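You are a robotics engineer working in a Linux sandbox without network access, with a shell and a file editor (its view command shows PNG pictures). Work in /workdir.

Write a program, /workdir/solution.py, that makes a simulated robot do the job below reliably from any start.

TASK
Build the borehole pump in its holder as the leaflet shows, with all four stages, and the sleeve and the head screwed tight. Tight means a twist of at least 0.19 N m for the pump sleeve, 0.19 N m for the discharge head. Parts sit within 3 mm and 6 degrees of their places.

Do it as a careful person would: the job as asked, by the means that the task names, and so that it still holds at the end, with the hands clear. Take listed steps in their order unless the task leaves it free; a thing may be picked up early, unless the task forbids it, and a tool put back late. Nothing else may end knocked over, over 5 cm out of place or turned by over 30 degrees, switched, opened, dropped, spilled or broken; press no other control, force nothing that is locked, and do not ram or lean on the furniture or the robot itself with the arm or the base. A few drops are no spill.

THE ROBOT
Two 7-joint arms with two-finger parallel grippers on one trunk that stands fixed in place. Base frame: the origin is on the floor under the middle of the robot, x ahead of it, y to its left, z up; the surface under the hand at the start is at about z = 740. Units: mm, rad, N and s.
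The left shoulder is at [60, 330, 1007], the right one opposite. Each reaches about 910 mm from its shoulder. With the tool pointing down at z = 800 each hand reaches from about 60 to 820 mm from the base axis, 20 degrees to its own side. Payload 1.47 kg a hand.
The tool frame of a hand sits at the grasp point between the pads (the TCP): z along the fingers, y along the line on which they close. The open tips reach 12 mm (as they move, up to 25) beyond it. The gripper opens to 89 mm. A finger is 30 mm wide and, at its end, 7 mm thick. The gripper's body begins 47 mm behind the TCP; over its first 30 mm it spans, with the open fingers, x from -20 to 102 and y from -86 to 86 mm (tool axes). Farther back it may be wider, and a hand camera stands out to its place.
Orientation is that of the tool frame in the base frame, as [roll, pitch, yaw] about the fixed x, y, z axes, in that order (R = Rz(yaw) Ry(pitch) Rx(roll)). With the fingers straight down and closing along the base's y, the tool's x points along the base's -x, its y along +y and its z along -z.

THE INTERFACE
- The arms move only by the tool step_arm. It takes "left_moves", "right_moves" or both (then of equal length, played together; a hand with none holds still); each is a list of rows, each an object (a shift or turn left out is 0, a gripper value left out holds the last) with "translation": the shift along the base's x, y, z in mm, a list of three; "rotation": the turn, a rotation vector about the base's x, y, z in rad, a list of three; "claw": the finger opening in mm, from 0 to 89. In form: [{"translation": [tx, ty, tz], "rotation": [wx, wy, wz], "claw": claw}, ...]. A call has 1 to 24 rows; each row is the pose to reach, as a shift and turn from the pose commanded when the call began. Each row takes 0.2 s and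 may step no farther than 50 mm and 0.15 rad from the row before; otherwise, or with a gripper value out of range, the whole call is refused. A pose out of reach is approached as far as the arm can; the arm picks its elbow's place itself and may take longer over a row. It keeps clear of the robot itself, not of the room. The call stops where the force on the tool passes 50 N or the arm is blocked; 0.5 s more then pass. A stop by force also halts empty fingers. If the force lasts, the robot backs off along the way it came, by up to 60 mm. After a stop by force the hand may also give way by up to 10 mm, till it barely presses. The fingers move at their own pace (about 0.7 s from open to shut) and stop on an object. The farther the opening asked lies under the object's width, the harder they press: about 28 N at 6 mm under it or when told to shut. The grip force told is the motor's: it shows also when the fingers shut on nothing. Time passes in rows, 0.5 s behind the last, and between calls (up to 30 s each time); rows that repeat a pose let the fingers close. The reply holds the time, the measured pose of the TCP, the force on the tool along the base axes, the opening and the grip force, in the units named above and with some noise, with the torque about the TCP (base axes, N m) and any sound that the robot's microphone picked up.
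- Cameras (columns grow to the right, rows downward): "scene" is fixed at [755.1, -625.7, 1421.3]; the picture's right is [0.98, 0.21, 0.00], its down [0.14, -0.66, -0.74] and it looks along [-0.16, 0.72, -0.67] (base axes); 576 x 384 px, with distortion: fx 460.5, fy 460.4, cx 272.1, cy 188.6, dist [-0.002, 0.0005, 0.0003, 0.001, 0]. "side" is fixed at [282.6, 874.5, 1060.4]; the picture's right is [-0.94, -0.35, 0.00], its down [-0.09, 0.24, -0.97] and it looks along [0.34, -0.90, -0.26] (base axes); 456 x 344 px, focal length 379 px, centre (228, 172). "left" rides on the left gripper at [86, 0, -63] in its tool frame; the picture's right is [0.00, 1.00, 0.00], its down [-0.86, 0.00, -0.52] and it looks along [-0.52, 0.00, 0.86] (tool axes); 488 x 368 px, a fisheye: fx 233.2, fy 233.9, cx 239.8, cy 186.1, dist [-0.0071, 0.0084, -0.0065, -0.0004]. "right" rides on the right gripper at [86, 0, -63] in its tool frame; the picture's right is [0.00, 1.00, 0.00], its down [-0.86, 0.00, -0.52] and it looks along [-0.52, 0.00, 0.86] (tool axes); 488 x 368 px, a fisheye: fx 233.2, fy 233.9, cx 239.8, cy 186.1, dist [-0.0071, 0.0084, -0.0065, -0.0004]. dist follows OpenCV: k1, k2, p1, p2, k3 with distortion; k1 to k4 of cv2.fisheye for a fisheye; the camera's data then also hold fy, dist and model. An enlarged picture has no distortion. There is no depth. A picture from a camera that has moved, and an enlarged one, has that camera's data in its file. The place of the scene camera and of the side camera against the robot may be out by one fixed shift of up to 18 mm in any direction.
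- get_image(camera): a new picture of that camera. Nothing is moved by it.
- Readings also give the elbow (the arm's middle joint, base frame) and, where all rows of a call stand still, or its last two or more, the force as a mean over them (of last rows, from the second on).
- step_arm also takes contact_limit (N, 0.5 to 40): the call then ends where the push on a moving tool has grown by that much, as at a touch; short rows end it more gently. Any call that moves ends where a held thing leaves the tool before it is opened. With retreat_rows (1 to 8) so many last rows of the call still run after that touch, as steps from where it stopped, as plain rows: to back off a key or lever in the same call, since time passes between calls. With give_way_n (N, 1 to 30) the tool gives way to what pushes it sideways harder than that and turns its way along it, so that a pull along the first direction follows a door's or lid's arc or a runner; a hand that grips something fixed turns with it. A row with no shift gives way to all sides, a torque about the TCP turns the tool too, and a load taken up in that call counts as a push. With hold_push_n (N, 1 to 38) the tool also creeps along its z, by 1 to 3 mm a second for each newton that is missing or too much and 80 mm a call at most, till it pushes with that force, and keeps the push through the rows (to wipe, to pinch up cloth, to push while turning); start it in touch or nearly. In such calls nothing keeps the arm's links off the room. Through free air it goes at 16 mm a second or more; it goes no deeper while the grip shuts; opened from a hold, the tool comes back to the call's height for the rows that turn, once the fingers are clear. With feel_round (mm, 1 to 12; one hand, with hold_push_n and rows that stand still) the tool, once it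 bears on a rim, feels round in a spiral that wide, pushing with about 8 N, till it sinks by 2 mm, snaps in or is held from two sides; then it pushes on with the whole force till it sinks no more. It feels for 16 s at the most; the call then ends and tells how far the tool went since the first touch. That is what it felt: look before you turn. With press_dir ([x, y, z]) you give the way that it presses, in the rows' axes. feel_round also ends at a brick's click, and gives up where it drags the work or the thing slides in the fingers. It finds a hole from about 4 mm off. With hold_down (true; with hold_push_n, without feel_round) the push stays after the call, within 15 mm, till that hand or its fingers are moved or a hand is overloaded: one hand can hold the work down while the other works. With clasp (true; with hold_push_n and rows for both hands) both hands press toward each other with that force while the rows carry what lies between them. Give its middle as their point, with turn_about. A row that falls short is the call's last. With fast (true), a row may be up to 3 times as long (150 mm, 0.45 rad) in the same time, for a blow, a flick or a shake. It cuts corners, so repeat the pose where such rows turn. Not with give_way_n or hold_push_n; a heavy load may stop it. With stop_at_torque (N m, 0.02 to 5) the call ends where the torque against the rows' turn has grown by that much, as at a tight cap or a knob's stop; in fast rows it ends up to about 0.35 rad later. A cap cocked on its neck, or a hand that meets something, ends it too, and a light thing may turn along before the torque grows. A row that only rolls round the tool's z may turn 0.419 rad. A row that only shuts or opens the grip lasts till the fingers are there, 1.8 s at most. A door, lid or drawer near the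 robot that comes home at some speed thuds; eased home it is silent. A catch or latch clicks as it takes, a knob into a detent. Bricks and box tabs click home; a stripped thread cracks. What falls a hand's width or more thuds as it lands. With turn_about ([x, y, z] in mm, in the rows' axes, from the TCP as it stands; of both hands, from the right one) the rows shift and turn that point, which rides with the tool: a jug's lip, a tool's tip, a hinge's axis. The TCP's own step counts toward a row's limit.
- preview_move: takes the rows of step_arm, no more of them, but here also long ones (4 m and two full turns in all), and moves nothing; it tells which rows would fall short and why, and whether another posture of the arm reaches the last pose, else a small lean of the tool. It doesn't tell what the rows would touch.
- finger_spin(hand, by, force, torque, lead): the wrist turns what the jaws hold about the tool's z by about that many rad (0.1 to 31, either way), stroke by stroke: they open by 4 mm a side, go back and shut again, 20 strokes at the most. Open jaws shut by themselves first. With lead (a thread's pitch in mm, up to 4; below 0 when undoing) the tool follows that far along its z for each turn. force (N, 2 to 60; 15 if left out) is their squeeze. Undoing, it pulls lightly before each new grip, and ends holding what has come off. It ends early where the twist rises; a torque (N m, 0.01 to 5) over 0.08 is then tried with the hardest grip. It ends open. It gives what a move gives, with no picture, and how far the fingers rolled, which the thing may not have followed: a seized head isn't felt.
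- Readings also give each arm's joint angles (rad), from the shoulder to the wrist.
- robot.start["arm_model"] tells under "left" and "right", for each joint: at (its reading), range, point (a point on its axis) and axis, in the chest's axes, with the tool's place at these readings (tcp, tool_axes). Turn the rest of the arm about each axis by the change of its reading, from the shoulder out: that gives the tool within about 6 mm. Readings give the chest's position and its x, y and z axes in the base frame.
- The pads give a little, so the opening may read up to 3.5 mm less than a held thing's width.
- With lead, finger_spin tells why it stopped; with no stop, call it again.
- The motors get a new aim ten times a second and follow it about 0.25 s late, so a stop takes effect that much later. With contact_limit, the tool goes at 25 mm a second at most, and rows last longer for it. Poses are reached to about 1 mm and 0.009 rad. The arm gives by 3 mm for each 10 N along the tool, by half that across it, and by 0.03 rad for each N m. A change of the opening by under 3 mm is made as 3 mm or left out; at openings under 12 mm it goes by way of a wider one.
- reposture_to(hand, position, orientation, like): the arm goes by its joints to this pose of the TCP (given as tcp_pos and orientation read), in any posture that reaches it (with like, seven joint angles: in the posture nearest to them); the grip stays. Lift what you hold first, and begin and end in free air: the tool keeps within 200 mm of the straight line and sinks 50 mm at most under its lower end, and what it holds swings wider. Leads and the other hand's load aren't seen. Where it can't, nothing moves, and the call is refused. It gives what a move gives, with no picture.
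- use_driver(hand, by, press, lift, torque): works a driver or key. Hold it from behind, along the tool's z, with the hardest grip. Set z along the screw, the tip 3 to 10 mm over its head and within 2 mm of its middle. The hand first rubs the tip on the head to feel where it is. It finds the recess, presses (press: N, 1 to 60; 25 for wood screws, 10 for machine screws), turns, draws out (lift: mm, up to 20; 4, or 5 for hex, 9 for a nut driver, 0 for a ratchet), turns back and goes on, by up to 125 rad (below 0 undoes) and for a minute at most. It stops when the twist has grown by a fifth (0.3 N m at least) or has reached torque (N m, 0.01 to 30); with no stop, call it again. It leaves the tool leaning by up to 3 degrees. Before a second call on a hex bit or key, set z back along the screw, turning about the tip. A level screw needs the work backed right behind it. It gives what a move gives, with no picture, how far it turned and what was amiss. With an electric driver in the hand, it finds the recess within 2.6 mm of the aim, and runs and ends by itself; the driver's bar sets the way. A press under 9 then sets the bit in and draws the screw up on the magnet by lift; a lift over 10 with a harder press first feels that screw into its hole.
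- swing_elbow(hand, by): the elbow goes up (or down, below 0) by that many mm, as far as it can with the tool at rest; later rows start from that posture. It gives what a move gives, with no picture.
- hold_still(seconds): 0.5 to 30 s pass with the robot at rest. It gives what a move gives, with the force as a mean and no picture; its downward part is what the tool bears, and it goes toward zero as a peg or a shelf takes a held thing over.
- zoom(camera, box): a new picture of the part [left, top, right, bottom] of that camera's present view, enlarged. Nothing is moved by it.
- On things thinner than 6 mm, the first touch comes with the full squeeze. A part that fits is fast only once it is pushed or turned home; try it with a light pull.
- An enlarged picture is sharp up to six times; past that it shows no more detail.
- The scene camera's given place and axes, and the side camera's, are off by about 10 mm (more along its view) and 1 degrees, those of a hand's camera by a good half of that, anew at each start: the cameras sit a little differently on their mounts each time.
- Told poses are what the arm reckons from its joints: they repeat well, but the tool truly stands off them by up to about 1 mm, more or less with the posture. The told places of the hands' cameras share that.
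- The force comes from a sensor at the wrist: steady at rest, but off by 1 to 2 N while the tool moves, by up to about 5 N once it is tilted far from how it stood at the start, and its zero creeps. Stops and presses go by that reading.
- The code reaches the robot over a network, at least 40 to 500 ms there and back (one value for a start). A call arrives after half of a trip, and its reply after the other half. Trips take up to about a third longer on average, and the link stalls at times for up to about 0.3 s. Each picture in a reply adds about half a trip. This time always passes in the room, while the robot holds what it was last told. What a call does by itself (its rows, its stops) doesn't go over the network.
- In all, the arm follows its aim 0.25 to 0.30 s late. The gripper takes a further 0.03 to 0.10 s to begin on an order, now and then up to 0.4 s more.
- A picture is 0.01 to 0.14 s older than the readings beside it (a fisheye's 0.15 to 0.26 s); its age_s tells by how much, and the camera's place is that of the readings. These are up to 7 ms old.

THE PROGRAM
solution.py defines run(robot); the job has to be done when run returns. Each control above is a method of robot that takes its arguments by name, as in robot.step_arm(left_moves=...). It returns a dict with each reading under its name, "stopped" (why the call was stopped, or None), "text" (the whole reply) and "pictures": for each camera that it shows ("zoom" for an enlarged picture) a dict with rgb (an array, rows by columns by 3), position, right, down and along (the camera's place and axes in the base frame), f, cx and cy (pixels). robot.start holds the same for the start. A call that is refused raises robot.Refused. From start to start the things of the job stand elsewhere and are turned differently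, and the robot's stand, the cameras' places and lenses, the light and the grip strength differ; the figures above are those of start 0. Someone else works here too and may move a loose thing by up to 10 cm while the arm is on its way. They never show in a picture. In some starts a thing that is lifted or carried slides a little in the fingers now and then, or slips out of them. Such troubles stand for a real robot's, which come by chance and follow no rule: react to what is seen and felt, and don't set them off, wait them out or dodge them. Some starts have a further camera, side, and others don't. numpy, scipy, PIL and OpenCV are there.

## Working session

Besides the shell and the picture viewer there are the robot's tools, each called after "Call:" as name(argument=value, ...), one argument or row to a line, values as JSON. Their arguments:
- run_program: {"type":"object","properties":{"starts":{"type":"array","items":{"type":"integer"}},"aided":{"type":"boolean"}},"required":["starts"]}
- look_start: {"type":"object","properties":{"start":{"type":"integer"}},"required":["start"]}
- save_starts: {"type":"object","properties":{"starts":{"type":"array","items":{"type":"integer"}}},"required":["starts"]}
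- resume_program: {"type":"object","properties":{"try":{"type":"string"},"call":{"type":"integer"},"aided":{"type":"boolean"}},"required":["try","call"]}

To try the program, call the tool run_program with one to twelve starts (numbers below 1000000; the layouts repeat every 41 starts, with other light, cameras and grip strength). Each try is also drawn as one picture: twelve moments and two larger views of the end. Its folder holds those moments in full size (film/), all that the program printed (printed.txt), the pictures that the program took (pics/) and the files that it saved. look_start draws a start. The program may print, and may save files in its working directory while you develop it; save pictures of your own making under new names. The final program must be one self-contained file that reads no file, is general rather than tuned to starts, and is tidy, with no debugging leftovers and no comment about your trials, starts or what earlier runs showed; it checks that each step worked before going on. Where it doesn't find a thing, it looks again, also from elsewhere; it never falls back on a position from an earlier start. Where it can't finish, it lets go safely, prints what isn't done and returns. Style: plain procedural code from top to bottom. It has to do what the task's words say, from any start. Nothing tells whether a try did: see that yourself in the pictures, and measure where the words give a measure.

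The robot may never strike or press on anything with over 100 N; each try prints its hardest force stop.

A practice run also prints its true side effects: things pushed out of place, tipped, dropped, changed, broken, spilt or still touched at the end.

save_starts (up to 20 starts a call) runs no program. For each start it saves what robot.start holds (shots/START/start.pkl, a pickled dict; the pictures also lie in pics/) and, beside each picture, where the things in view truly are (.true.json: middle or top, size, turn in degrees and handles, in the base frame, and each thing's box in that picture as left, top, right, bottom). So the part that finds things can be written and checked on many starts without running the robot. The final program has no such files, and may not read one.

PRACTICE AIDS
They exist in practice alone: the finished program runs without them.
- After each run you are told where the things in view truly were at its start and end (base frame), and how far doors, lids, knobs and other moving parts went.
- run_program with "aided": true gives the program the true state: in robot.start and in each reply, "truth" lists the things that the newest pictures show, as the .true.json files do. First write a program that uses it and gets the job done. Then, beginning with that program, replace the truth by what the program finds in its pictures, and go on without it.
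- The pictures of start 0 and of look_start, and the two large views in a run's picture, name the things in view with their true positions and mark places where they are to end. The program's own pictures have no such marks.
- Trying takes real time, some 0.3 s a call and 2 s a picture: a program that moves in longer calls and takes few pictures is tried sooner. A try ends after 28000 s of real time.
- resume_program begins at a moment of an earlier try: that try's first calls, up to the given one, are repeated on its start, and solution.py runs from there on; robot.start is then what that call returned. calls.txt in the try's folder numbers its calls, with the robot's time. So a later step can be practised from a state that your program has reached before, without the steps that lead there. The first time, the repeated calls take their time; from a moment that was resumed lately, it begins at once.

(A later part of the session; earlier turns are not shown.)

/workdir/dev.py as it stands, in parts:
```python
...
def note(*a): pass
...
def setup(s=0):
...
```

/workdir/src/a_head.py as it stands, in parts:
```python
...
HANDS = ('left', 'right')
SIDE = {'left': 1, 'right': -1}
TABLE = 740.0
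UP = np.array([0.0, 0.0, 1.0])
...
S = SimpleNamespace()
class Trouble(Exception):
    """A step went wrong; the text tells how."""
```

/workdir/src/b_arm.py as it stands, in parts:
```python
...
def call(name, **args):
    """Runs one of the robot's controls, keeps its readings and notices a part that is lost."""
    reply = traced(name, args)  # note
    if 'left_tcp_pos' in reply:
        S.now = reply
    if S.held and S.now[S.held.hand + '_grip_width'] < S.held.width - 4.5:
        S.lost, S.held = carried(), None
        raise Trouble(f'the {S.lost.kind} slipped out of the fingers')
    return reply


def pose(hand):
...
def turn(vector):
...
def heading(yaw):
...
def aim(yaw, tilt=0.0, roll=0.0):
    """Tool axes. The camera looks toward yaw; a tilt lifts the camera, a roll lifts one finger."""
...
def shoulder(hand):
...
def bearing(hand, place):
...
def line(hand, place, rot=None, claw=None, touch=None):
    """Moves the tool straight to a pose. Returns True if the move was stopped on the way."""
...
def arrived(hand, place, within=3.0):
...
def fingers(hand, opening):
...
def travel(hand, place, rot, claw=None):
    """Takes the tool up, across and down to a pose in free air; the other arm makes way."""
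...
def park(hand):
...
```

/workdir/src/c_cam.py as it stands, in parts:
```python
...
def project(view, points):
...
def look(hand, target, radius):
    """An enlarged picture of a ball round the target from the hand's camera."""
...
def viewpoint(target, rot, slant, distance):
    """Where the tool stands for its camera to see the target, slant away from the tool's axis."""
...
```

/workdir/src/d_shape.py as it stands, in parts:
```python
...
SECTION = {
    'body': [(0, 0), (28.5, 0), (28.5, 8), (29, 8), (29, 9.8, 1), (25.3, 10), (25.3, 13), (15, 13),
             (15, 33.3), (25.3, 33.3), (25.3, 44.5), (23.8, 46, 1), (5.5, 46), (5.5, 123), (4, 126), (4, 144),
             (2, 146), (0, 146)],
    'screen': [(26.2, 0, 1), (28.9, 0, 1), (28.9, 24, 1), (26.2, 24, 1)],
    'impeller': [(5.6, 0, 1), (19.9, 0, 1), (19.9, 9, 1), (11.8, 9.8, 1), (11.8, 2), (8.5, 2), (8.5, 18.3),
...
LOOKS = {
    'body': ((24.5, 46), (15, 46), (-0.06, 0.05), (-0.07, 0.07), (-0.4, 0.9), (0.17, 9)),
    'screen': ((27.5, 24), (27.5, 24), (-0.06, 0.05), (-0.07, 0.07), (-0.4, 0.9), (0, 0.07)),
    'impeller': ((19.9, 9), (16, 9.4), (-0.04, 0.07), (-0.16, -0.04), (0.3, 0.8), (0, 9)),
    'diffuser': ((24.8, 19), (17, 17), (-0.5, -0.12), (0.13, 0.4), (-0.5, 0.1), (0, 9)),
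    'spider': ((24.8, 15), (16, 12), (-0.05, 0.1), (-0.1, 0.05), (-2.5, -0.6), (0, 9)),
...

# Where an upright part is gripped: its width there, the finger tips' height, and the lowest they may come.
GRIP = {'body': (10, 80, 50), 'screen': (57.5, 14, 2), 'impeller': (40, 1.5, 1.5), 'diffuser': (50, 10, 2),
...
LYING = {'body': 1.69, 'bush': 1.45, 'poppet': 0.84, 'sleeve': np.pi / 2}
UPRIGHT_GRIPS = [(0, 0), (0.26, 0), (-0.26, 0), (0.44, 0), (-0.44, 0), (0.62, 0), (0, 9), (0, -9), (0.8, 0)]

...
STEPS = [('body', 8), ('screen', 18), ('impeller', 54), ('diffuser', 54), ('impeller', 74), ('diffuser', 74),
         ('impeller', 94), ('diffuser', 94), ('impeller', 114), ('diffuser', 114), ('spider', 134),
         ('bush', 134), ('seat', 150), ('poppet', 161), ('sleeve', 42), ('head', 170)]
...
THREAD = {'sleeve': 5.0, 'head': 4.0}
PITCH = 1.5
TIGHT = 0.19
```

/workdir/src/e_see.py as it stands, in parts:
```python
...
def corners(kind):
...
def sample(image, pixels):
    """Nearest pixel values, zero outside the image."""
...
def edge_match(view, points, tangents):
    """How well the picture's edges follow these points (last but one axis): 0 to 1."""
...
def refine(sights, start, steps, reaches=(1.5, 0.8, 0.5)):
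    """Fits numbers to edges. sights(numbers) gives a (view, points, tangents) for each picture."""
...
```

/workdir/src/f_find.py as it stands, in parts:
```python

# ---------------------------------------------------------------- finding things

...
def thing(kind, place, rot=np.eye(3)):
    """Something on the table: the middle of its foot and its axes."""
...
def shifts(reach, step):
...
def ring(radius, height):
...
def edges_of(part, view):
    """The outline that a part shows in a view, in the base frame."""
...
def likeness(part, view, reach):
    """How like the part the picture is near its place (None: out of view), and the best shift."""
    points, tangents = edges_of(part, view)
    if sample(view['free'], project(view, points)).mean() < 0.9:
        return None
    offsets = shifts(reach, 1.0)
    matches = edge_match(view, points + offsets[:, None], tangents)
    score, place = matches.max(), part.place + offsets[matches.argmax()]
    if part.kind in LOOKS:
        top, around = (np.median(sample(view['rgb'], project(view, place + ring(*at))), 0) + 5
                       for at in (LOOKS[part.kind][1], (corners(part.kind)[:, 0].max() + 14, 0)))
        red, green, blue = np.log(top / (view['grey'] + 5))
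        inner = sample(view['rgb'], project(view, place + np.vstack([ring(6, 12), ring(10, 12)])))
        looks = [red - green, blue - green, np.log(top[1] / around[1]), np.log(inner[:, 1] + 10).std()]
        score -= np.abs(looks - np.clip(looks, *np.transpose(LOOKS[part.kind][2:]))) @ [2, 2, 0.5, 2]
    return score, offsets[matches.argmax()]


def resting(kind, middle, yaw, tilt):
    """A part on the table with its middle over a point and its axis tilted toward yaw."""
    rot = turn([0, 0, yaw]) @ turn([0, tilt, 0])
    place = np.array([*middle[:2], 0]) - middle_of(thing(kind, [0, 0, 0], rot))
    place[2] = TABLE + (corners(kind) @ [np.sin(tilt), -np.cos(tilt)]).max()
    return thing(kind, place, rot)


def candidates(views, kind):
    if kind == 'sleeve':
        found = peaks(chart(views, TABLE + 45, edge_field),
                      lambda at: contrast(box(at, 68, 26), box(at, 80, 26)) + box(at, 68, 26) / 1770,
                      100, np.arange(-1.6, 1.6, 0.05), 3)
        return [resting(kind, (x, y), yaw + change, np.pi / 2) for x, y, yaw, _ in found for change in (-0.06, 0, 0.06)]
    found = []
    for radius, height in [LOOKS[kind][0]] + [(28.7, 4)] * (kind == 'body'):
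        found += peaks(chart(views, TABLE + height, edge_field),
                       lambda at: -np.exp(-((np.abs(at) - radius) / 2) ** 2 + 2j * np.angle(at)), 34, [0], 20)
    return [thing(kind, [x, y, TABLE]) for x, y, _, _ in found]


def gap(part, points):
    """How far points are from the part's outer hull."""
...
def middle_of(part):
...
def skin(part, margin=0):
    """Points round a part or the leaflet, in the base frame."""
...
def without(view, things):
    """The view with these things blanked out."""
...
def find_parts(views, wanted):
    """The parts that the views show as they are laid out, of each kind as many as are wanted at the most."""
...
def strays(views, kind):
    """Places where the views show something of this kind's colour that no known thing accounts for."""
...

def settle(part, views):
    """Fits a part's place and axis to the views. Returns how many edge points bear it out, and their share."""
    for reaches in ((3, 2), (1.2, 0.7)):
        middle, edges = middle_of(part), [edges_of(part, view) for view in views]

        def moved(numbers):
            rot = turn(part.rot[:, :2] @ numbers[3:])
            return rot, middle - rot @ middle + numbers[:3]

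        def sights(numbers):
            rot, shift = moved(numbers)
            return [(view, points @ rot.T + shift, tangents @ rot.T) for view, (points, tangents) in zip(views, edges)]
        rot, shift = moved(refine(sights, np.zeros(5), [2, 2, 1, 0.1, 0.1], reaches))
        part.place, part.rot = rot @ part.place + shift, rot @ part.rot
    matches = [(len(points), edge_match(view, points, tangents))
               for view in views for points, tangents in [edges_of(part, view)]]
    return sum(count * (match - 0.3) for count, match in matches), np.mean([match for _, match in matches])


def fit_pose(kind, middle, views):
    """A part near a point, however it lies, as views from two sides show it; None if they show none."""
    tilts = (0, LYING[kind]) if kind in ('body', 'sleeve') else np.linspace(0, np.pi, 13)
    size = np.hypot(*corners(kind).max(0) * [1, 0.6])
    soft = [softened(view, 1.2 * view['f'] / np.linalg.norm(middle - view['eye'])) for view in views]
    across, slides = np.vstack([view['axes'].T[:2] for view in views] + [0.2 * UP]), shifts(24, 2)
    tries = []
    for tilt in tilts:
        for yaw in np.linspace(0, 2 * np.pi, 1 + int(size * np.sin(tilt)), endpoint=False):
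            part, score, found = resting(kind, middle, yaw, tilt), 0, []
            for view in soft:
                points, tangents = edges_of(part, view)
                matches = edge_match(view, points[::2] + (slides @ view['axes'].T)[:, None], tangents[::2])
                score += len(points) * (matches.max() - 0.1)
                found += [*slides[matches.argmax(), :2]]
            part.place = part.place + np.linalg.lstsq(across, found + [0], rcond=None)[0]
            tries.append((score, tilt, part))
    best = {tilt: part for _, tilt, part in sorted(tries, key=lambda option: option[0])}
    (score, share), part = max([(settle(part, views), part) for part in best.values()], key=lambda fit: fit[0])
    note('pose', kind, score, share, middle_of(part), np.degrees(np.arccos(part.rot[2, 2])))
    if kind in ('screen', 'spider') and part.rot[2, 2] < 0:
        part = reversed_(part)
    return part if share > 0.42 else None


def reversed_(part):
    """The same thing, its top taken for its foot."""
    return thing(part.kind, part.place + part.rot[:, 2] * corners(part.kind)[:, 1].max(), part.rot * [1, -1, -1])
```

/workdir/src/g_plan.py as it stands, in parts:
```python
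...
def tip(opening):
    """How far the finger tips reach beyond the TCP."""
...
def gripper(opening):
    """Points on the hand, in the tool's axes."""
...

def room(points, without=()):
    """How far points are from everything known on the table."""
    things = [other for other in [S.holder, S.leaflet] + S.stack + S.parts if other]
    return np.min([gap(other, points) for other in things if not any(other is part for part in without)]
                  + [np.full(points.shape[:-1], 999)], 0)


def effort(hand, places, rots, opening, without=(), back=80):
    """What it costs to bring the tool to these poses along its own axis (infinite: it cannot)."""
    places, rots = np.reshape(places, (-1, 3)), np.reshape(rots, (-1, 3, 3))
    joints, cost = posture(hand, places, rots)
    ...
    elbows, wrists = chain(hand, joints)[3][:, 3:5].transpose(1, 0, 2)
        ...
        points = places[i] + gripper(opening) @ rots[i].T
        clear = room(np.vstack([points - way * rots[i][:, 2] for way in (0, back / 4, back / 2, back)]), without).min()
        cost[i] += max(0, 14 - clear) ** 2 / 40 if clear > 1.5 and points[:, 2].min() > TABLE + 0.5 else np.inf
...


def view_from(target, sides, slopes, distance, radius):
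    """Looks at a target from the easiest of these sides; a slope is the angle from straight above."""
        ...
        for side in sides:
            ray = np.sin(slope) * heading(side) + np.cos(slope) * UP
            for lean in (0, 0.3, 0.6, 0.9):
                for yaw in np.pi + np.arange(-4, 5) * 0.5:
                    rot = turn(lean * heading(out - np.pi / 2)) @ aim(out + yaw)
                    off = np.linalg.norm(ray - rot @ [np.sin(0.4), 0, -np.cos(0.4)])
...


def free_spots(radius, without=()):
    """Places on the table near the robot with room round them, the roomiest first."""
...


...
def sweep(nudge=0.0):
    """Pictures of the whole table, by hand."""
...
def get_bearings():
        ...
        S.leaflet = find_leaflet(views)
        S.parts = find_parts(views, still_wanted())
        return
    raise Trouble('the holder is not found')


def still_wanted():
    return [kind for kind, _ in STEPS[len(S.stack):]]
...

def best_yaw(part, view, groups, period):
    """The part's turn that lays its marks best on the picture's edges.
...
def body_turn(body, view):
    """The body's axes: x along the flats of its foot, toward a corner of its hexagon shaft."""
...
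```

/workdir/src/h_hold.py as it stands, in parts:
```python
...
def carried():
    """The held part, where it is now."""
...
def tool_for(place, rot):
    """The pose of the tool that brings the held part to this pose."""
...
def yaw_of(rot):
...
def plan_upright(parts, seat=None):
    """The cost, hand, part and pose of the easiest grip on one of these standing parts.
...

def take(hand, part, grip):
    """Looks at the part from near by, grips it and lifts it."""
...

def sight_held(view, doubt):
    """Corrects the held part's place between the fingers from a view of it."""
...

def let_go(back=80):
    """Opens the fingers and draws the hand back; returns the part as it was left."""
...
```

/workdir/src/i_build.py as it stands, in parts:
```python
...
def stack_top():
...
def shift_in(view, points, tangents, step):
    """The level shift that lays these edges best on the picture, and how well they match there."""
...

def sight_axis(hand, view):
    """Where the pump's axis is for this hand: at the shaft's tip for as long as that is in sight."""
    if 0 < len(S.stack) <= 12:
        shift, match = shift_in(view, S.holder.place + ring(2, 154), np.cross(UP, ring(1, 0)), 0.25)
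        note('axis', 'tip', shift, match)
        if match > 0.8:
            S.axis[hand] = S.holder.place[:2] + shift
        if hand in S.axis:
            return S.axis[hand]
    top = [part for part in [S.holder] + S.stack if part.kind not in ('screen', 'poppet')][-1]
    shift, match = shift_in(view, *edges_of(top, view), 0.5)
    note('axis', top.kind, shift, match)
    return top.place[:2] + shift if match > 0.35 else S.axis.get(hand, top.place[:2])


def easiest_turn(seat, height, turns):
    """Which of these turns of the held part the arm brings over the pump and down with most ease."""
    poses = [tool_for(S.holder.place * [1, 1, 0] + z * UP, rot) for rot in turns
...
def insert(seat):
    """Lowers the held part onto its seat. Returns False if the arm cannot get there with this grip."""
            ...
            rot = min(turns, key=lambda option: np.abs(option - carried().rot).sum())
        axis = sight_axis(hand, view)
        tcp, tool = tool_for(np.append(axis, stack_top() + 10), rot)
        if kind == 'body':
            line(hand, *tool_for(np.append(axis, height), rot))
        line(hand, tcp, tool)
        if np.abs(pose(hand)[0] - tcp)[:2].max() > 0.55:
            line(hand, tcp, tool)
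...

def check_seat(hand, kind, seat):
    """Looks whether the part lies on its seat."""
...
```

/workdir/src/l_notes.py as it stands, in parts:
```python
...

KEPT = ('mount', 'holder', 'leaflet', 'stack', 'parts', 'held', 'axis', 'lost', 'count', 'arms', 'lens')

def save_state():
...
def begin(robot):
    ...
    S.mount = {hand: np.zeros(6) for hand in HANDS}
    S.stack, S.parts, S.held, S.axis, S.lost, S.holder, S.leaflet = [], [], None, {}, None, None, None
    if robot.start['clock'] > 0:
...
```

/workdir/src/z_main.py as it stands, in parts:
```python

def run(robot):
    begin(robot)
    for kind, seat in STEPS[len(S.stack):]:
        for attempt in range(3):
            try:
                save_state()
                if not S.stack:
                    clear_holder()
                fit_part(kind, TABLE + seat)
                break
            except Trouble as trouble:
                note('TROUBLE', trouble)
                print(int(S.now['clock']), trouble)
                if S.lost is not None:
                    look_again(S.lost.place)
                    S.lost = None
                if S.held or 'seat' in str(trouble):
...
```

```bash
cd /workdir && python3 - <<'E'
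def sub(f,a,b,n=1):
    s=open(f).read();assert s.count(a)==n,(f,a,s.count(a));open(f,'w').write(s.replace(a,b))
def cut(f,a,b,new):
    s=open(f).read();i=s.index(a);j=s.index(b,i) if b else len(s);open(f,'w').write(s[:i]+new+s[j:])
f='src/d_shape.py'
cut(f,"# Where an upright part","UPRIGHT_GRIPS",'''# Where a standing part is gripped: its width there, the finger tips' height, and the lowest they may come.
GRIP = {'body': (10, 80, 50), 'screen': (57.5, 14, 2), 'impeller': (40, 1.5, 1.5), 'diffuser': (50, 10, 2),
        'spider': (50, 6, 2), 'bush': (17.7, 16, 2), 'seat': (50.4, 8, 2), 'poppet': (12, 16, 13.5),
        'sleeve': (58, 107, 2), 'head': (57, 11, 2)}
# For a part that does not stand: the heights at which it can be gripped, and its axis' tilt when it lies.
BANDS = {'body': [62, 75], 'screen': [12], 'impeller': [4.5], 'diffuser': [10], 'spider': [8], 'bush': [20],
         'seat': [9], 'poppet': [21], 'sleeve': [40, 68, 96], 'head': [15]}
LYING = dict.fromkeys(SECTION, np.pi / 2) | {'body': 1.69, 'bush': 1.45, 'poppet': 0.84}
''')
f='src/f_find.py'
cut(f,"def resting","def candidates",'''def leaning(yaw, tilt):
    """The axes of a part whose own axis is tilted toward yaw."""
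    return turn([0, 0, yaw]) @ turn([0, tilt, 0])


def upright(part):
    return part.rot[2, 2] > 0.99


def resting(kind, middle, rot):
    """A part on the table, with these axes and its middle over a point."""
    place = np.array([*middle[:2], 0]) - middle_of(thing(kind, [0, 0, 0], rot))
    place[2] = TABLE + (corners(kind) @ [np.hypot(*rot[:2, 2]), -rot[2, 2]]).max()
    return thing(kind, place, rot)


''')
sub(f,"return [resting(kind, (x, y), yaw + change, np.pi / 2) for x, y, yaw, _ in found for change in (-0.06, 0, 0.06)]","return [resting(kind, (x, y), leaning(yaw + change, np.pi / 2))\n                for x, y, yaw, _ in found for change in (-0.06, 0, 0.06)]")
sub(f,"resting(kind, middle, yaw, tilt), 0, []","resting(kind, middle, leaning(yaw, tilt)), 0, []")
sub(f,"    if part.kind in LOOKS:\n","    if part.kind in LOOKS and upright(part):\n")
cut(f,"def settle","def fit_pose",'''def settle(part, views):
    """Fits a part's place and axis to the views. Returns how many edge points bear it out, and their share."""
    skew = np.cross(views[0]['axes'][:, 2], views[-1]['axes'][:, 2])
    for reaches in ((3, 2), (1.2, 0.7)):
        middle, edges = middle_of(part), [edges_of(part, view) for view in views]

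        def moved(numbers):
            rot = turn(part.rot[:, :2] @ numbers[3:5])
            return rot, middle - rot @ middle + numbers[:3]

        def sights(numbers):
            rot, shift = moved(numbers)
            return [(dict(view, eye=view['eye'] + sign * numbers[5] * skew), points @ rot.T + shift, tangents @ rot.T)
                    for view, (points, tangents), sign in zip(views, edges, (1, -1))]
        numbers = refine(sights, np.zeros(6), [2, 2, 1, 0.1, 0.1, 1], reaches)
        views, (rot, shift) = [sight[0] for sight in sights(numbers)], moved(numbers)
        part.place, part.rot = rot @ part.place + shift, rot @ part.rot
    matches = [(len(points), edge_match(view, points, tangents))
               for view in views for points, tangents in [edges_of(part, view)]]
    return sum(count * (match - 0.3) for count, match in matches), np.mean([match for _, match in matches])


''')
sub(f,'''        part = reversed_(part)
    return part if share > 0.42 else None
''','''        part = reversed_(part)
    if abs(part.rot[2, 2]) > 0.99:
        middle, part.rot = middle_of(part), leaning(0, np.pi * (part.rot[2, 2] < 0))
        part.place = part.place + middle - middle_of(part)
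    on_table = resting(kind, middle_of(part), part.rot)
    if share > 0.42 and part.place[2] > on_table.place[2] - 10:
        return on_table if part.place[2] < on_table.place[2] + 5 else part
    return None
''')
f='src/g_plan.py'
sub(f,"def room(points, without=()):","def room(points, ignored=()):")
sub(f,"for part in without)]","for part in ignored)]")
sub(f,"opening, without=(), back=80)","opening, ignored=(), back=80)")
sub(f,"back / 2, back)]), without)","back / 2, back)]), ignored)")
sub(f,"""np.cos(slope) * UP
""","""np.cos(slope) * UP
            if room(target + np.arange(40, distance, 10)[:, None] * ray, S.parts).min() < 15:
                continue
""")
cut(f,"def free_spots","# ------",'''def free_spots(radius):
    """Places on the table with room round them that the arm next to the pump reaches, the roomiest first."""
    spots = np.array([(x, y, TABLE) for x in range(390, 661, 30) for y in range(-330, 451, 30)], float)
    spots = spots[np.linalg.norm((spots - shoulder(nearer_hand(S.holder.place)))[:, :2], axis=1) < 620]
    clear = np.minimum(room(spots + 8 * UP), room(spots + 50 * UP))
    return spots[np.argsort(-np.minimum(clear, 3 * radius), kind='stable')[:(clear > radius).sum()]]


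''')
cut(f,"def still_wanted","def best_yaw",'''def missing():
    """The kinds of the parts that are neither built in nor known on the table."""
    kinds = [kind for kind, _ in STEPS[len(S.stack):]]
    for part in S.parts:
        kinds.remove(part.kind)
    return kinds


def nearer_hand(place):
    return min(HANDS, key=lambda hand: np.linalg.norm(place - shoulder(hand)))


def study(kind, middle):
    """Looks at a place from two sides; returns the part of this kind that is there, if there is one."""
    out, radius = bearing(nearer_hand(middle), middle), 130 if kind in ('body', 'sleeve') else 75
    views = [view_from(middle, out + side * np.array([1.3, 1.8, 2.3, 2.7]), (0.6, 0.35), 290, radius) for side in (1, -1)]
    views = [view for view in views if view]
    part = fit_pose(kind, middle, views) if views else None
    return part if part and room(middle_of(part)) > 0 else None


def still_there(part, views):
    scores = [result[0] for result in [likeness(part, view, 4) for view in views] if result]
    return max(scores, default=1) > 0.3


def take_stock(place=None):
    """Brings the list of parts up to date: round a place and then, while one is missing, all over the table."""
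    for nudge in (0, 40, -40)[place is None:]:
        if nudge:
            views = sum(sweep(nudge).values(), [])
        else:
            target = np.array([*place[:2], TABLE])
            sides = bearing(nearer_hand(target), target) + np.arange(12) * np.pi / 6
            views = [view for view in [view_from(target, sides, (0, 0.25, 0.5), 370, 190)] if view]
        open_views = [without(view, S.stack) for view in views]
        S.parts = [part for part in S.parts if still_there(part, open_views)]
        note('missing', nudge, missing())
        S.arrow_read &= 'sleeve' not in missing()
        for kind in dict.fromkeys(missing() if views else []):
            for middle in strays(views, kind)[:missing().count(kind) + 1]:
                if kind in missing() and room(middle) > 0:
                    S.parts += [part for part in [study(kind, middle)] if part]
        if not missing():
            return


def search(kind):
    """The parts of a kind; if none is known, the table is looked over anew."""
    if not any(part.kind == kind for part in S.parts):
        take_stock()
    parts = [part for part in S.parts if part.kind == kind]
    if not parts:
        raise Trouble(f'the {kind} is not found')
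    return parts


def find_anew(part, what):
    """Looks round for a part that is not where it was thought to be, and ends the step."""
    S.parts = [other for other in S.parts if other is not part]
    take_stock(middle_of(part))
    raise Trouble(f'the {part.kind} {what}')


def confirm(part, view):
    """Fits a part on the table to a close view; if it is not there, looks round for it."""
    points, tangents = edges_of(part, view)
    offsets = shifts(9, 0.6)
    matches = edge_match(view, points + offsets[:, None], tangents)
    middle, lying = middle_of(part), abs(part.rot[2, 2]) < 0.9

    def moved(numbers):
        rot = turn([0, 0, numbers[2] * lying])
        return rot, middle - rot @ middle + [*numbers[:2], 0]

    def sights(numbers):
        rot, shift = moved(numbers)
        return [(view, points @ rot.T + shift, tangents @ rot.T)]
    numbers = refine(sights, offsets[matches.argmax()], [1, 1, 0.03], (2.5, 1.5, 0.8, 0.5)[1 - lying:])
    note('locate', part.kind, matches.max(), edge_match(*sights(numbers)[0]), numbers)
    if edge_match(*sights(numbers)[0]) < 0.38:
        find_anew(part, 'is no longer where it was')
    rot, shift = moved(numbers)
    part.place, part.rot = rot @ part.place + shift, rot @ part.rot


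''')
sub(f,"S.parts = find_parts(views, still_wanted())\n","S.parts = find_parts(views, missing())\n")
f='src/h_hold.py'
cut(f,"def take(","def sight_held",'''def close_on(hand, part, place):
    """Shuts the fingers on a part if the tool is at its place. Returns whether they hold it."""
    width = GRIP[part.kind][0]
    gripped = arrived(hand, place, 2.5) and fingers(hand, width - 8)
    note('grip', part.kind, gripped, pose(hand)[0] - place, np.degrees(np.arccos(min(1, -pose(hand)[1][2, 2]))))
    if abs(gripped - width + 0.7) > 2.2:
        fingers(hand, width + 14)
        line(hand, pose(hand)[0] - 80 * pose(hand)[1][:, 2])
        find_anew(part, 'was not gripped')
    tcp, rot = pose(hand)
    S.held = thing(part.kind, (part.place - tcp) @ rot, rot.T @ part.rot)
    S.held.hand, S.held.width = hand, gripped
    S.parts = [other for other in S.parts if other is not part]
    on_shaft = np.linalg.norm((part.place - S.holder.place)[:2]) < 10
    line(hand, tcp + max(60, on_shaft * (stack_top() + 10 - part.place[2])) * UP)


def take(hand, part, grip):
    """Looks at the part from near by, grips it and lifts it."""
    offset, axes = (grip[0] - part.place) @ part.rot, part.rot.T @ grip[1]
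    travel(hand, grip[0] - 80 * grip[1][:, 2], grip[1], GRIP[part.kind][0] + 14)
    radius, size = corners(part.kind).max(0)
    confirm(part, look(hand, part.place + part.rot[:, 2] * size / 2, max(size / 2 + 20, radius + 45)))
    place, rot = part.place + part.rot @ offset, part.rot @ axes
    line(hand, place - 45 * rot[:, 2], rot)
    line(hand, place, rot, touch=8)
    close_on(hand, part, place)


''')
cut(f,"def let_go",None,'''def let_go():
    """Opens the fingers a little; returns the part as it was left."""
    hand, part, width = S.held.hand, carried(), S.held.width
    S.held = None
    fingers(hand, width + 11)
    return part


def draw_back(hand, way=80):
    tcp, rot = pose(hand)
    line(hand, tcp - way * rot[:, 2])


def put_down(rot, next_grip=None):
    """Sets the held part on a free place, leaning as these axes do, and opens the fingers round it.

    The place suits a further grip as well, if one is given in the part's axes."""
    hand, kind = S.held.hand, S.held.kind
    long = kind in ('body', 'sleeve') and rot[2, 2] < 0.9
    goals = [resting(kind, spot, turn([0, 0, yaw]) @ rot)
             for spot in free_spots(80 if long else 45)[:40:2] for yaw in np.arange(8) * np.pi / 4]
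    costs = 0.005 * np.arange(len(goals))
    for offset, axes in [tool_for(np.zeros(3), np.eye(3))] + [next_grip] * bool(next_grip):
        places = np.array([goal.place + goal.rot @ offset + 8 * UP for goal in goals])
        rots = np.array([goal.rot @ axes for goal in goals])
        across = -SIDE[hand] * (places - 247 * rots[:, :, 2])[:, 1]
        costs += effort(hand, places, rots, S.held.width + 14) + np.maximum(across - 20, 0) / 40
    note('put', kind, costs.min(), goals[costs.argmin()].place)
    if not np.isfinite(costs.min()):
        raise Trouble(f'there is no free place for the {kind}')
    goal = goals[costs.argmin()]
    travel(hand, *tool_for(goal.place + 60 * UP, goal.rot))
    line(hand, *tool_for(goal.place + 22 * UP, goal.rot))
    line(hand, *tool_for(goal.place - 8 * UP, goal.rot), touch=5)
    S.parts.append(resting(kind, middle_of(let_go()), goal.rot))
    return S.parts[-1]


def set_aside():
    """Stands the held part on a free place."""
    hand = S.held.hand
    put_down(np.eye(3))
    draw_back(hand)
''')
open('src/j_sleeve.py','w').write('''

# ---------------------------------------------------------------- standing parts up

def label_end(sleeve, view):
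    """Above 0 if the label is seen near the sleeve's top, below 0 if near its foot, else 0."""
    eye = (view['eye'] - sleeve.place) @ sleeve.rot
    angles = np.arctan2(eye[1], eye[0]) + np.linspace(-1.15, 1.15, 24)
    wall = np.array([[29 * heading(angle) + z * UP for z in range(12, 125, 2)] for angle in angles])
    level = np.log(sample(view['rgb'], project(view, sleeve.place + wall @ sleeve.rot.T)).mean(2) + 20)
    printed = np.abs(np.diff(level, axis=1)) > 0.15
    surplus = printed[:, -24:].mean() - printed[:, :24].mean()
    note('label', surplus)
    return surplus * (abs(surplus) > 0.025)


def read_arrow(sleeve):
    """Looks round the sleeve for its label and turns the sleeve's axes the way of the arrow."""
    if abs(sleeve.rot[2, 2]) > 0.9:
        sides, slopes = np.arange(5) * 0.8 * np.pi, (0.9, 0.7)
    else:
        sides, slopes = np.arctan2(*sleeve.rot[1::-1, 2]) + np.array([1.57, -1.57]), (0.9, 0.7, 0.5, 0.25, 0)
    for side in sides:
        view = view_from(middle_of(sleeve), side + np.array([-0.4, 0, 0.4]), slopes, 280, 90)
        if view is None:
            continue
        confirm(sleeve, view)
        end = label_end(sleeve, view)
        if end < 0:
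            vars(sleeve).update(vars(reversed_(sleeve)))
        if end:
            S.arrow_read = True
            return


def cross_grips(kind):
    """Grips across a part at any tilt against its axis, in the part's axes, the hand on its -x side."""
    width, grips = GRIP[kind][0], []
    lying = resting(kind, [0, 0], leaning(0, LYING[kind]))
    for side, tilt, band, aside, depth in product((0, np.pi), np.arange(16) * 0.2, BANDS[kind],
                                                  (-11, -6, 0, 6, 11), (3, 8, 14)):
        rot = turn([0, -tilt, 0]) @ aim(side)
        place = band * UP - rot @ [aside, 0, tip(width) - depth]
        points = place + gripper(width + 2) @ rot.T
        stands = points[:, 2].min() > -6 and tilt < (1.45 if side else 0.85)
        lies = (lying.place + points @ lying.rot.T)[:, 2].min() > TABLE + 1 and abs(tilt - LYING[kind]) < 1.1
        if (stands or lies) and gap(thing(kind, [0, 0, 0]), points).min() > 0.3:
            cost = (abs(aside) + 14 - depth) / 12 + (max(tilt - 0.8, 0) if stands else 3)
            grips.append(SimpleNamespace(cost=cost, side=side, tilt=tilt, place=place, rot=rot, points=points,
                                         stands=stands, lies=lies))
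    return sorted(grips, key=lambda grip: grip.cost)


def plan_across(part, grips):
    """The cost, the hand, the grip and the part's axes that suit it, for the easiest of these grips."""
    options = {}
    for spin in range(30):
        axes = part.rot @ turn([0, 0, spin * np.pi / 15])
        for grip in grips:
            if axes[2] @ grip.rot[:, 2] < -0.4 and part.place[2] + (grip.points @ axes[2]).min() > TABLE + 1:
                options.setdefault((spin, grip.side, grip.tilt), (grip, axes))
    options = list(options.values())
    rots = np.array([axes @ grip.rot for grip, axes in options])
    places = [part.place + axes @ grip.place for grip, axes in options]
    costs = [grip.cost for grip, _ in options] + 1.5 * np.abs(rots[:, 2, 1]) + 2 * (1 + rots[:, 2, 2])
    costs = np.array([effort(hand, places, rots, GRIP[part.kind][0] + 14, [part]) + costs for hand in HANDS])
    hand, best = np.unravel_index(costs.argmin(), costs.shape)
    return costs.min(), HANDS[hand], *options[best]


def stand_up(part):
    """Stands up a part that lies, leans or is upside down. Returns False if no grip is to be had on it.

    Where the first grip does not allow it, the part is laid down and the loosened fingers pivot round it."""
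    grips = cross_grips(part.kind)
    cost, hand, grip, axes = plan_across(part, grips)
    note('across', part.kind, cost, hand, grip.side, grip.tilt, grip.stands)
    if not np.isfinite(cost):
        return False
    part.rot = axes
    take(hand, part, (part.place + axes @ grip.place, axes @ grip.rot))
    if not grip.stands:
        grip = min([other for other in grips if other.stands and other.lies and other.side == grip.side],
                   key=lambda other: other.cost + abs(other.tilt - LYING[part.kind] / 2))
        part = put_down(leaning(0, LYING[part.kind]), (grip.place, grip.rot))
        place = part.place + part.rot @ grip.place
        line(hand, place, part.rot @ grip.rot, touch=8)
        close_on(hand, part, place)
    set_aside()
    return True
''')
f='src/i_build.py'
cut(f,"def sight_axis","def easiest_turn",'''def sight_axis(hand, view):
    """Notes where the pump's axis is for this hand: at the shaft's tip for as long as that is in sight."""
    shaft = 0 < len(S.stack) <= 12
    if shaft:
        shift, match = shift_in(view, S.holder.place + ring(2, 154), np.cross(UP, ring(1, 0)), 0.25)
        note('axis', 'tip', shift, match)
        if match > 0.8:
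            S.axis[hand] = S.holder.place[:2] + shift
            return
    if not shaft or hand not in S.axis:
        top = [part for part in [S.holder] + S.stack if part.kind not in ('screen', 'poppet')][-1]
        shift, match = shift_in(view, *edges_of(top, view), 0.5)
        note('axis', top.kind, shift, match)
        S.axis[hand] = top.place[:2] + shift if match > 0.35 else S.axis.get(hand, top.place[:2])


''')
sub(f,"        axis = sight_axis(hand, view)\n","        sight_axis(hand, view)\n        axis = S.axis[hand]\n")
sub(f,"""        line(hand, tcp, tool)
    raise Trouble(f'the {kind} does not go onto its seat')""","""        line(hand, tcp, tool)
    raise Trouble(f'the {kind} does not go onto its seat')""")
cut(f,"def check_seat",None,'''def height_on_pump(hand, kind, seat):
    """How far over its seat a part is seen on the pump; None if it is not seen there."""
    part = thing(kind, [*S.holder.place[:2], seat])
    top = part.place + UP * min(corners(kind)[:, 1].max(), 46 if kind == 'body' else 999)
    place = viewpoint(top, pose(hand)[1], 0.5, 180)
    place[2] = max(place[2], stack_top() + 35, top[2] + 50)
    line(hand, place, claw=70)
    view = look(hand, top + 15 * UP, 70)
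    points, tangents = edges_of(part, view)
    heights, offsets = np.arange(-3, 100.0), shifts(2.25, 0.75)
    matches = edge_match(view, points + (heights[:, None, None] * UP + offsets)[:, :, None], tangents).max(1)
    note('seated', kind, heights[matches.argmax()], matches.max(), matches[np.abs(heights) < 3].max(), matches[np.abs(heights) > 8].max())
    if matches[heights <= 3].max() > max(0.42, matches.max() - 0.1):
        return 0
    return heights[matches.argmax()] if matches.max() > 0.5 else None


def seated(kind, seat):
    """Finds out where the part went that last left the fingers. Returns True if it is on its seat."""
    (hand, part), S.loose = S.loose, None
    if part.kind == kind and np.linalg.norm((part.place - S.holder.place)[:2]) < 40:
        height = height_on_pump(hand, kind, seat)
        if height is not None:
            S.parts += [thing(kind, [*S.holder.place[:2], seat + height])] * bool(height)
            return height == 0
    take_stock(part.place)
    return False


def screw_tight(hand, kind, seat):
    """Screws down the part that rests on its thread; if it binds early, it is undone and started again."""
    width, height, _ = GRIP[kind]
    place = np.append(S.axis[hand], seat + THREAD[kind] + height + tip(width))
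    rot = aim(yaw_of(pose(hand)[1]))
    line(hand, place + 50 * UP, rot, claw=width + 11)
    line(hand, place, rot, touch=10)
    if not arrived(hand, place, 4):
        raise Trouble(f'the fingers do not get round the {kind}')
    turned = 0
    for _ in range(6):
        reply = call('finger_spin', hand=hand, by=14, force=20, torque=2 * TIGHT, lead=PITCH)
        turned += abs(reply['fingers rolled'])
        note('spin', kind, reply['fingers rolled'], reply['stopped'], pose(hand)[0] - place)
        if 'rose to the torque' not in str(reply['stopped']):
            continue
        if turned > 12:
            draw_back(hand, 45)
            return
        call('finger_spin', hand=hand, by=-turned - 2, force=40, lead=-PITCH)
        fingers(hand, width + 11)
        line(hand, place, rot, touch=10)
        turned = 0
    raise Trouble(f'the {kind} does not come tight')


def move_away(part):
    """Moves a loose part to where it has room. Returns False if no grip is to be had on it."""
    if part.kind == 'sleeve' and not S.arrow_read:
        read_arrow(part)
    if not upright(part):
        return stand_up(part)
    cost, hand, _, grip = plan_upright([part])
    if np.isfinite(cost):
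        take(hand, part, grip)
        set_aside()
    return np.isfinite(cost)


def make_room(part):
    """Moves the nearest neighbour that can be gripped away from a part."""
    others = [other for other in S.parts if other is not part and gap(other, skin(part)).min() < 60]
    if not any(move_away(other) for other in sorted(others, key=lambda other: gap(other, skin(part)).min())):
        raise Trouble(f'there is no way to grip the {part.kind}')


def clear_holder():
    """Moves late parts away from the holder, where the growing pump would bar the way to them."""
    for part in list(S.parts):
        if part.kind in dict(STEPS[10:]) and np.linalg.norm(part.place - S.holder.place) < 78 and upright(part):
            move_away(part)


def bring(kind, seat):
    """Takes a part of this kind onto its seat and lets go of it there."""
    for _ in range(6):
        parts = sorted(search(kind), key=upright, reverse=True)
        if kind == 'sleeve' and not S.arrow_read:
            read_arrow(parts[0])
        if not upright(parts[0]):
            if not stand_up(parts[0]):
                make_room(parts[0])
            continue
        if kind == 'sleeve' and not S.arrow_read:
            raise Trouble('the arrow on the sleeve is not seen')
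        if kind == 'body':
            view = view_from(parts[0].place + 45 * UP, np.arange(12) * np.pi / 6, (0.85, 0.6), 270, 80)
            if view is None:
                raise Trouble('the body is out of reach')
            confirm(parts[0], view)
            parts[0].rot = body_turn(parts[0], view)
        cost, hand, part, grip = plan_upright(list(filter(upright, parts)), seat)
        if not np.isfinite(cost):
            make_room(part)
            continue
        take(hand, part, grip)
        if insert(seat):
            S.loose = hand, let_go()
            draw_back(hand, 60)
            return
        set_aside()
    raise Trouble(f'the {kind} cannot be brought over the pump')


def free_hand():
    """Puts down what a hand still holds, upright if the grip allows it."""
    if S.held and carried().rot[2, 2] > 0.9:
        set_aside()
    elif S.held:
        hand = S.held.hand
        put_down(carried().rot)
        draw_back(hand)


def build_in(kind, seat):
    """Does one step of the leaflet, and starts it again where something goes wrong."""
    for _ in range(6):
        try:
            save_state()  # note
            free_hand()
            if not S.loose:
                if not S.stack:
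                    clear_holder()
                bring(kind, seat + THREAD.get(kind, 0))
            hand, part = S.loose
            if not seated(kind, seat + THREAD.get(kind, 0)):
                continue
            if kind in THREAD:
                screw_tight(hand, kind, seat)
                if height_on_pump(hand, kind, seat) != 0:
                    break
            S.stack.append(thing(kind, [*S.holder.place[:2], seat]))
            return
        except (Trouble, S.robot.Refused) as trouble:
            note('TROUBLE', trouble)
            print(f'Trying again: {trouble}.')
    raise Trouble(f'the {kind} could not be built in')
''')
sub('src/b_arm.py',"""        S.lost, S.held = carried(), None
        raise Trouble(f'the {S.lost.kind} slipped out of the fingers')""","""        S.loose, S.held = (S.held.hand, carried()), None
        raise Trouble(f'the {S.loose[1].kind} slipped out of the fingers')""")
sub('src/l_notes.py',"'lost', 'count'","'loose', 'arrow_read', 'count'")
sub('src/l_notes.py',"S.axis, S.lost, S.holder, S.leaflet = [], [], None, {}, None, None, None","S.axis, S.loose, S.holder, S.leaflet = [], [], None, {}, None, None, None\n    S.arrow_read = False")
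open('src/z_main.py','w').write('''

def run(robot):
    try:
        begin(robot)
        for kind, seat in STEPS[len(S.stack):]:
            build_in(kind, TABLE + seat)
        print('The pump is built, with the sleeve and the head screwed tight.')
    except (Trouble, robot.Refused) as trouble:
        print(f'Stopped: {trouble}. Not done:', ', '.join(kind for kind, _ in STEPS[len(S.stack):]))
    for clear_up in (free_hand, lambda: park('left'), lambda: park('right')):
        try:
            clear_up()
        except (Trouble, robot.Refused) as trouble:
            print(f'While clearing up: {trouble}.')
''')
E
./mk.sh
cat > t21.py <<'E'
from dev import *
import dev,time
setup(0)
for k in SECTION:
    t0=time.time();G=cross_grips(k)
    print(k,len(G),round(time.time()-t0,1),'both:',[(g.side>0,round(g.tilt,1),round(g.cost,2)) for side in (0,np.pi) for g in [g for g in G if g.stands and g.lies and g.side==side][:1]],
      'lies',[(min(t),max(t)) for side in (0,np.pi) for t in [[round(g.tilt,1) for g in G if g.lies and g.side==side]]])
E
python3 t21.py | sed 's/np.float64//g'
```

```text
1522 solution.py
body 480 0.5 both: [(False, (0.6), 0.0), (True, (1.0), (0.2))] lies [((0.6), (2.4)), ((1.0), (2.6))]
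screen 381 0.2 both: [(False, (0.6), 0.5), (True, (0.8), (0.5))] lies [((0.6), (2.4)), ((0.8), (2.6))]
impeller 278 0.2 both: [(True, (1.0), (1.62))] lies [((0.6), (2.4)), ((0.8), (2.6))]
diffuser 357 0.2 both: [(False, (0.6), 0.5), (True, (1.0), (0.7))] lies [((0.6), (2.4)), ((0.8), (2.6))]
spider 346 0.2 both: [(False, (0.6), 0.92), (True, (1.2), (0.9))] lies [((0.6), (2.4)), ((0.8), (2.6))]
bush 210 0.2 both: [(False, (0.4), 1.42), (True, (1.2), (1.32))] lies [((0.4), (2.2)), ((0.8), (2.4))]
seat 352 0.2 both: [(False, (0.6), 0.5), (True, (1.0), (0.7))] lies [((0.6), (2.4)), ((0.8), (2.6))]
poppet 76 0.2 both: [(False, (0.0), 0.5), (True, (0.2), 0.92)] lies [((0.0), (1.6)), ((0.0), (1.8))]
sleeve 805 0.6 both: [(False, (0.6), 0.0), (True, (0.8), (0.0))] lies [((0.6), (2.4)), ((0.8), (2.6))]
head 390 0.2 both: [(False, (0.6), 0.0), (True, (0.8), (0.0))] lies [((0.6), (2.4)), ((0.8), (2.6))]
```

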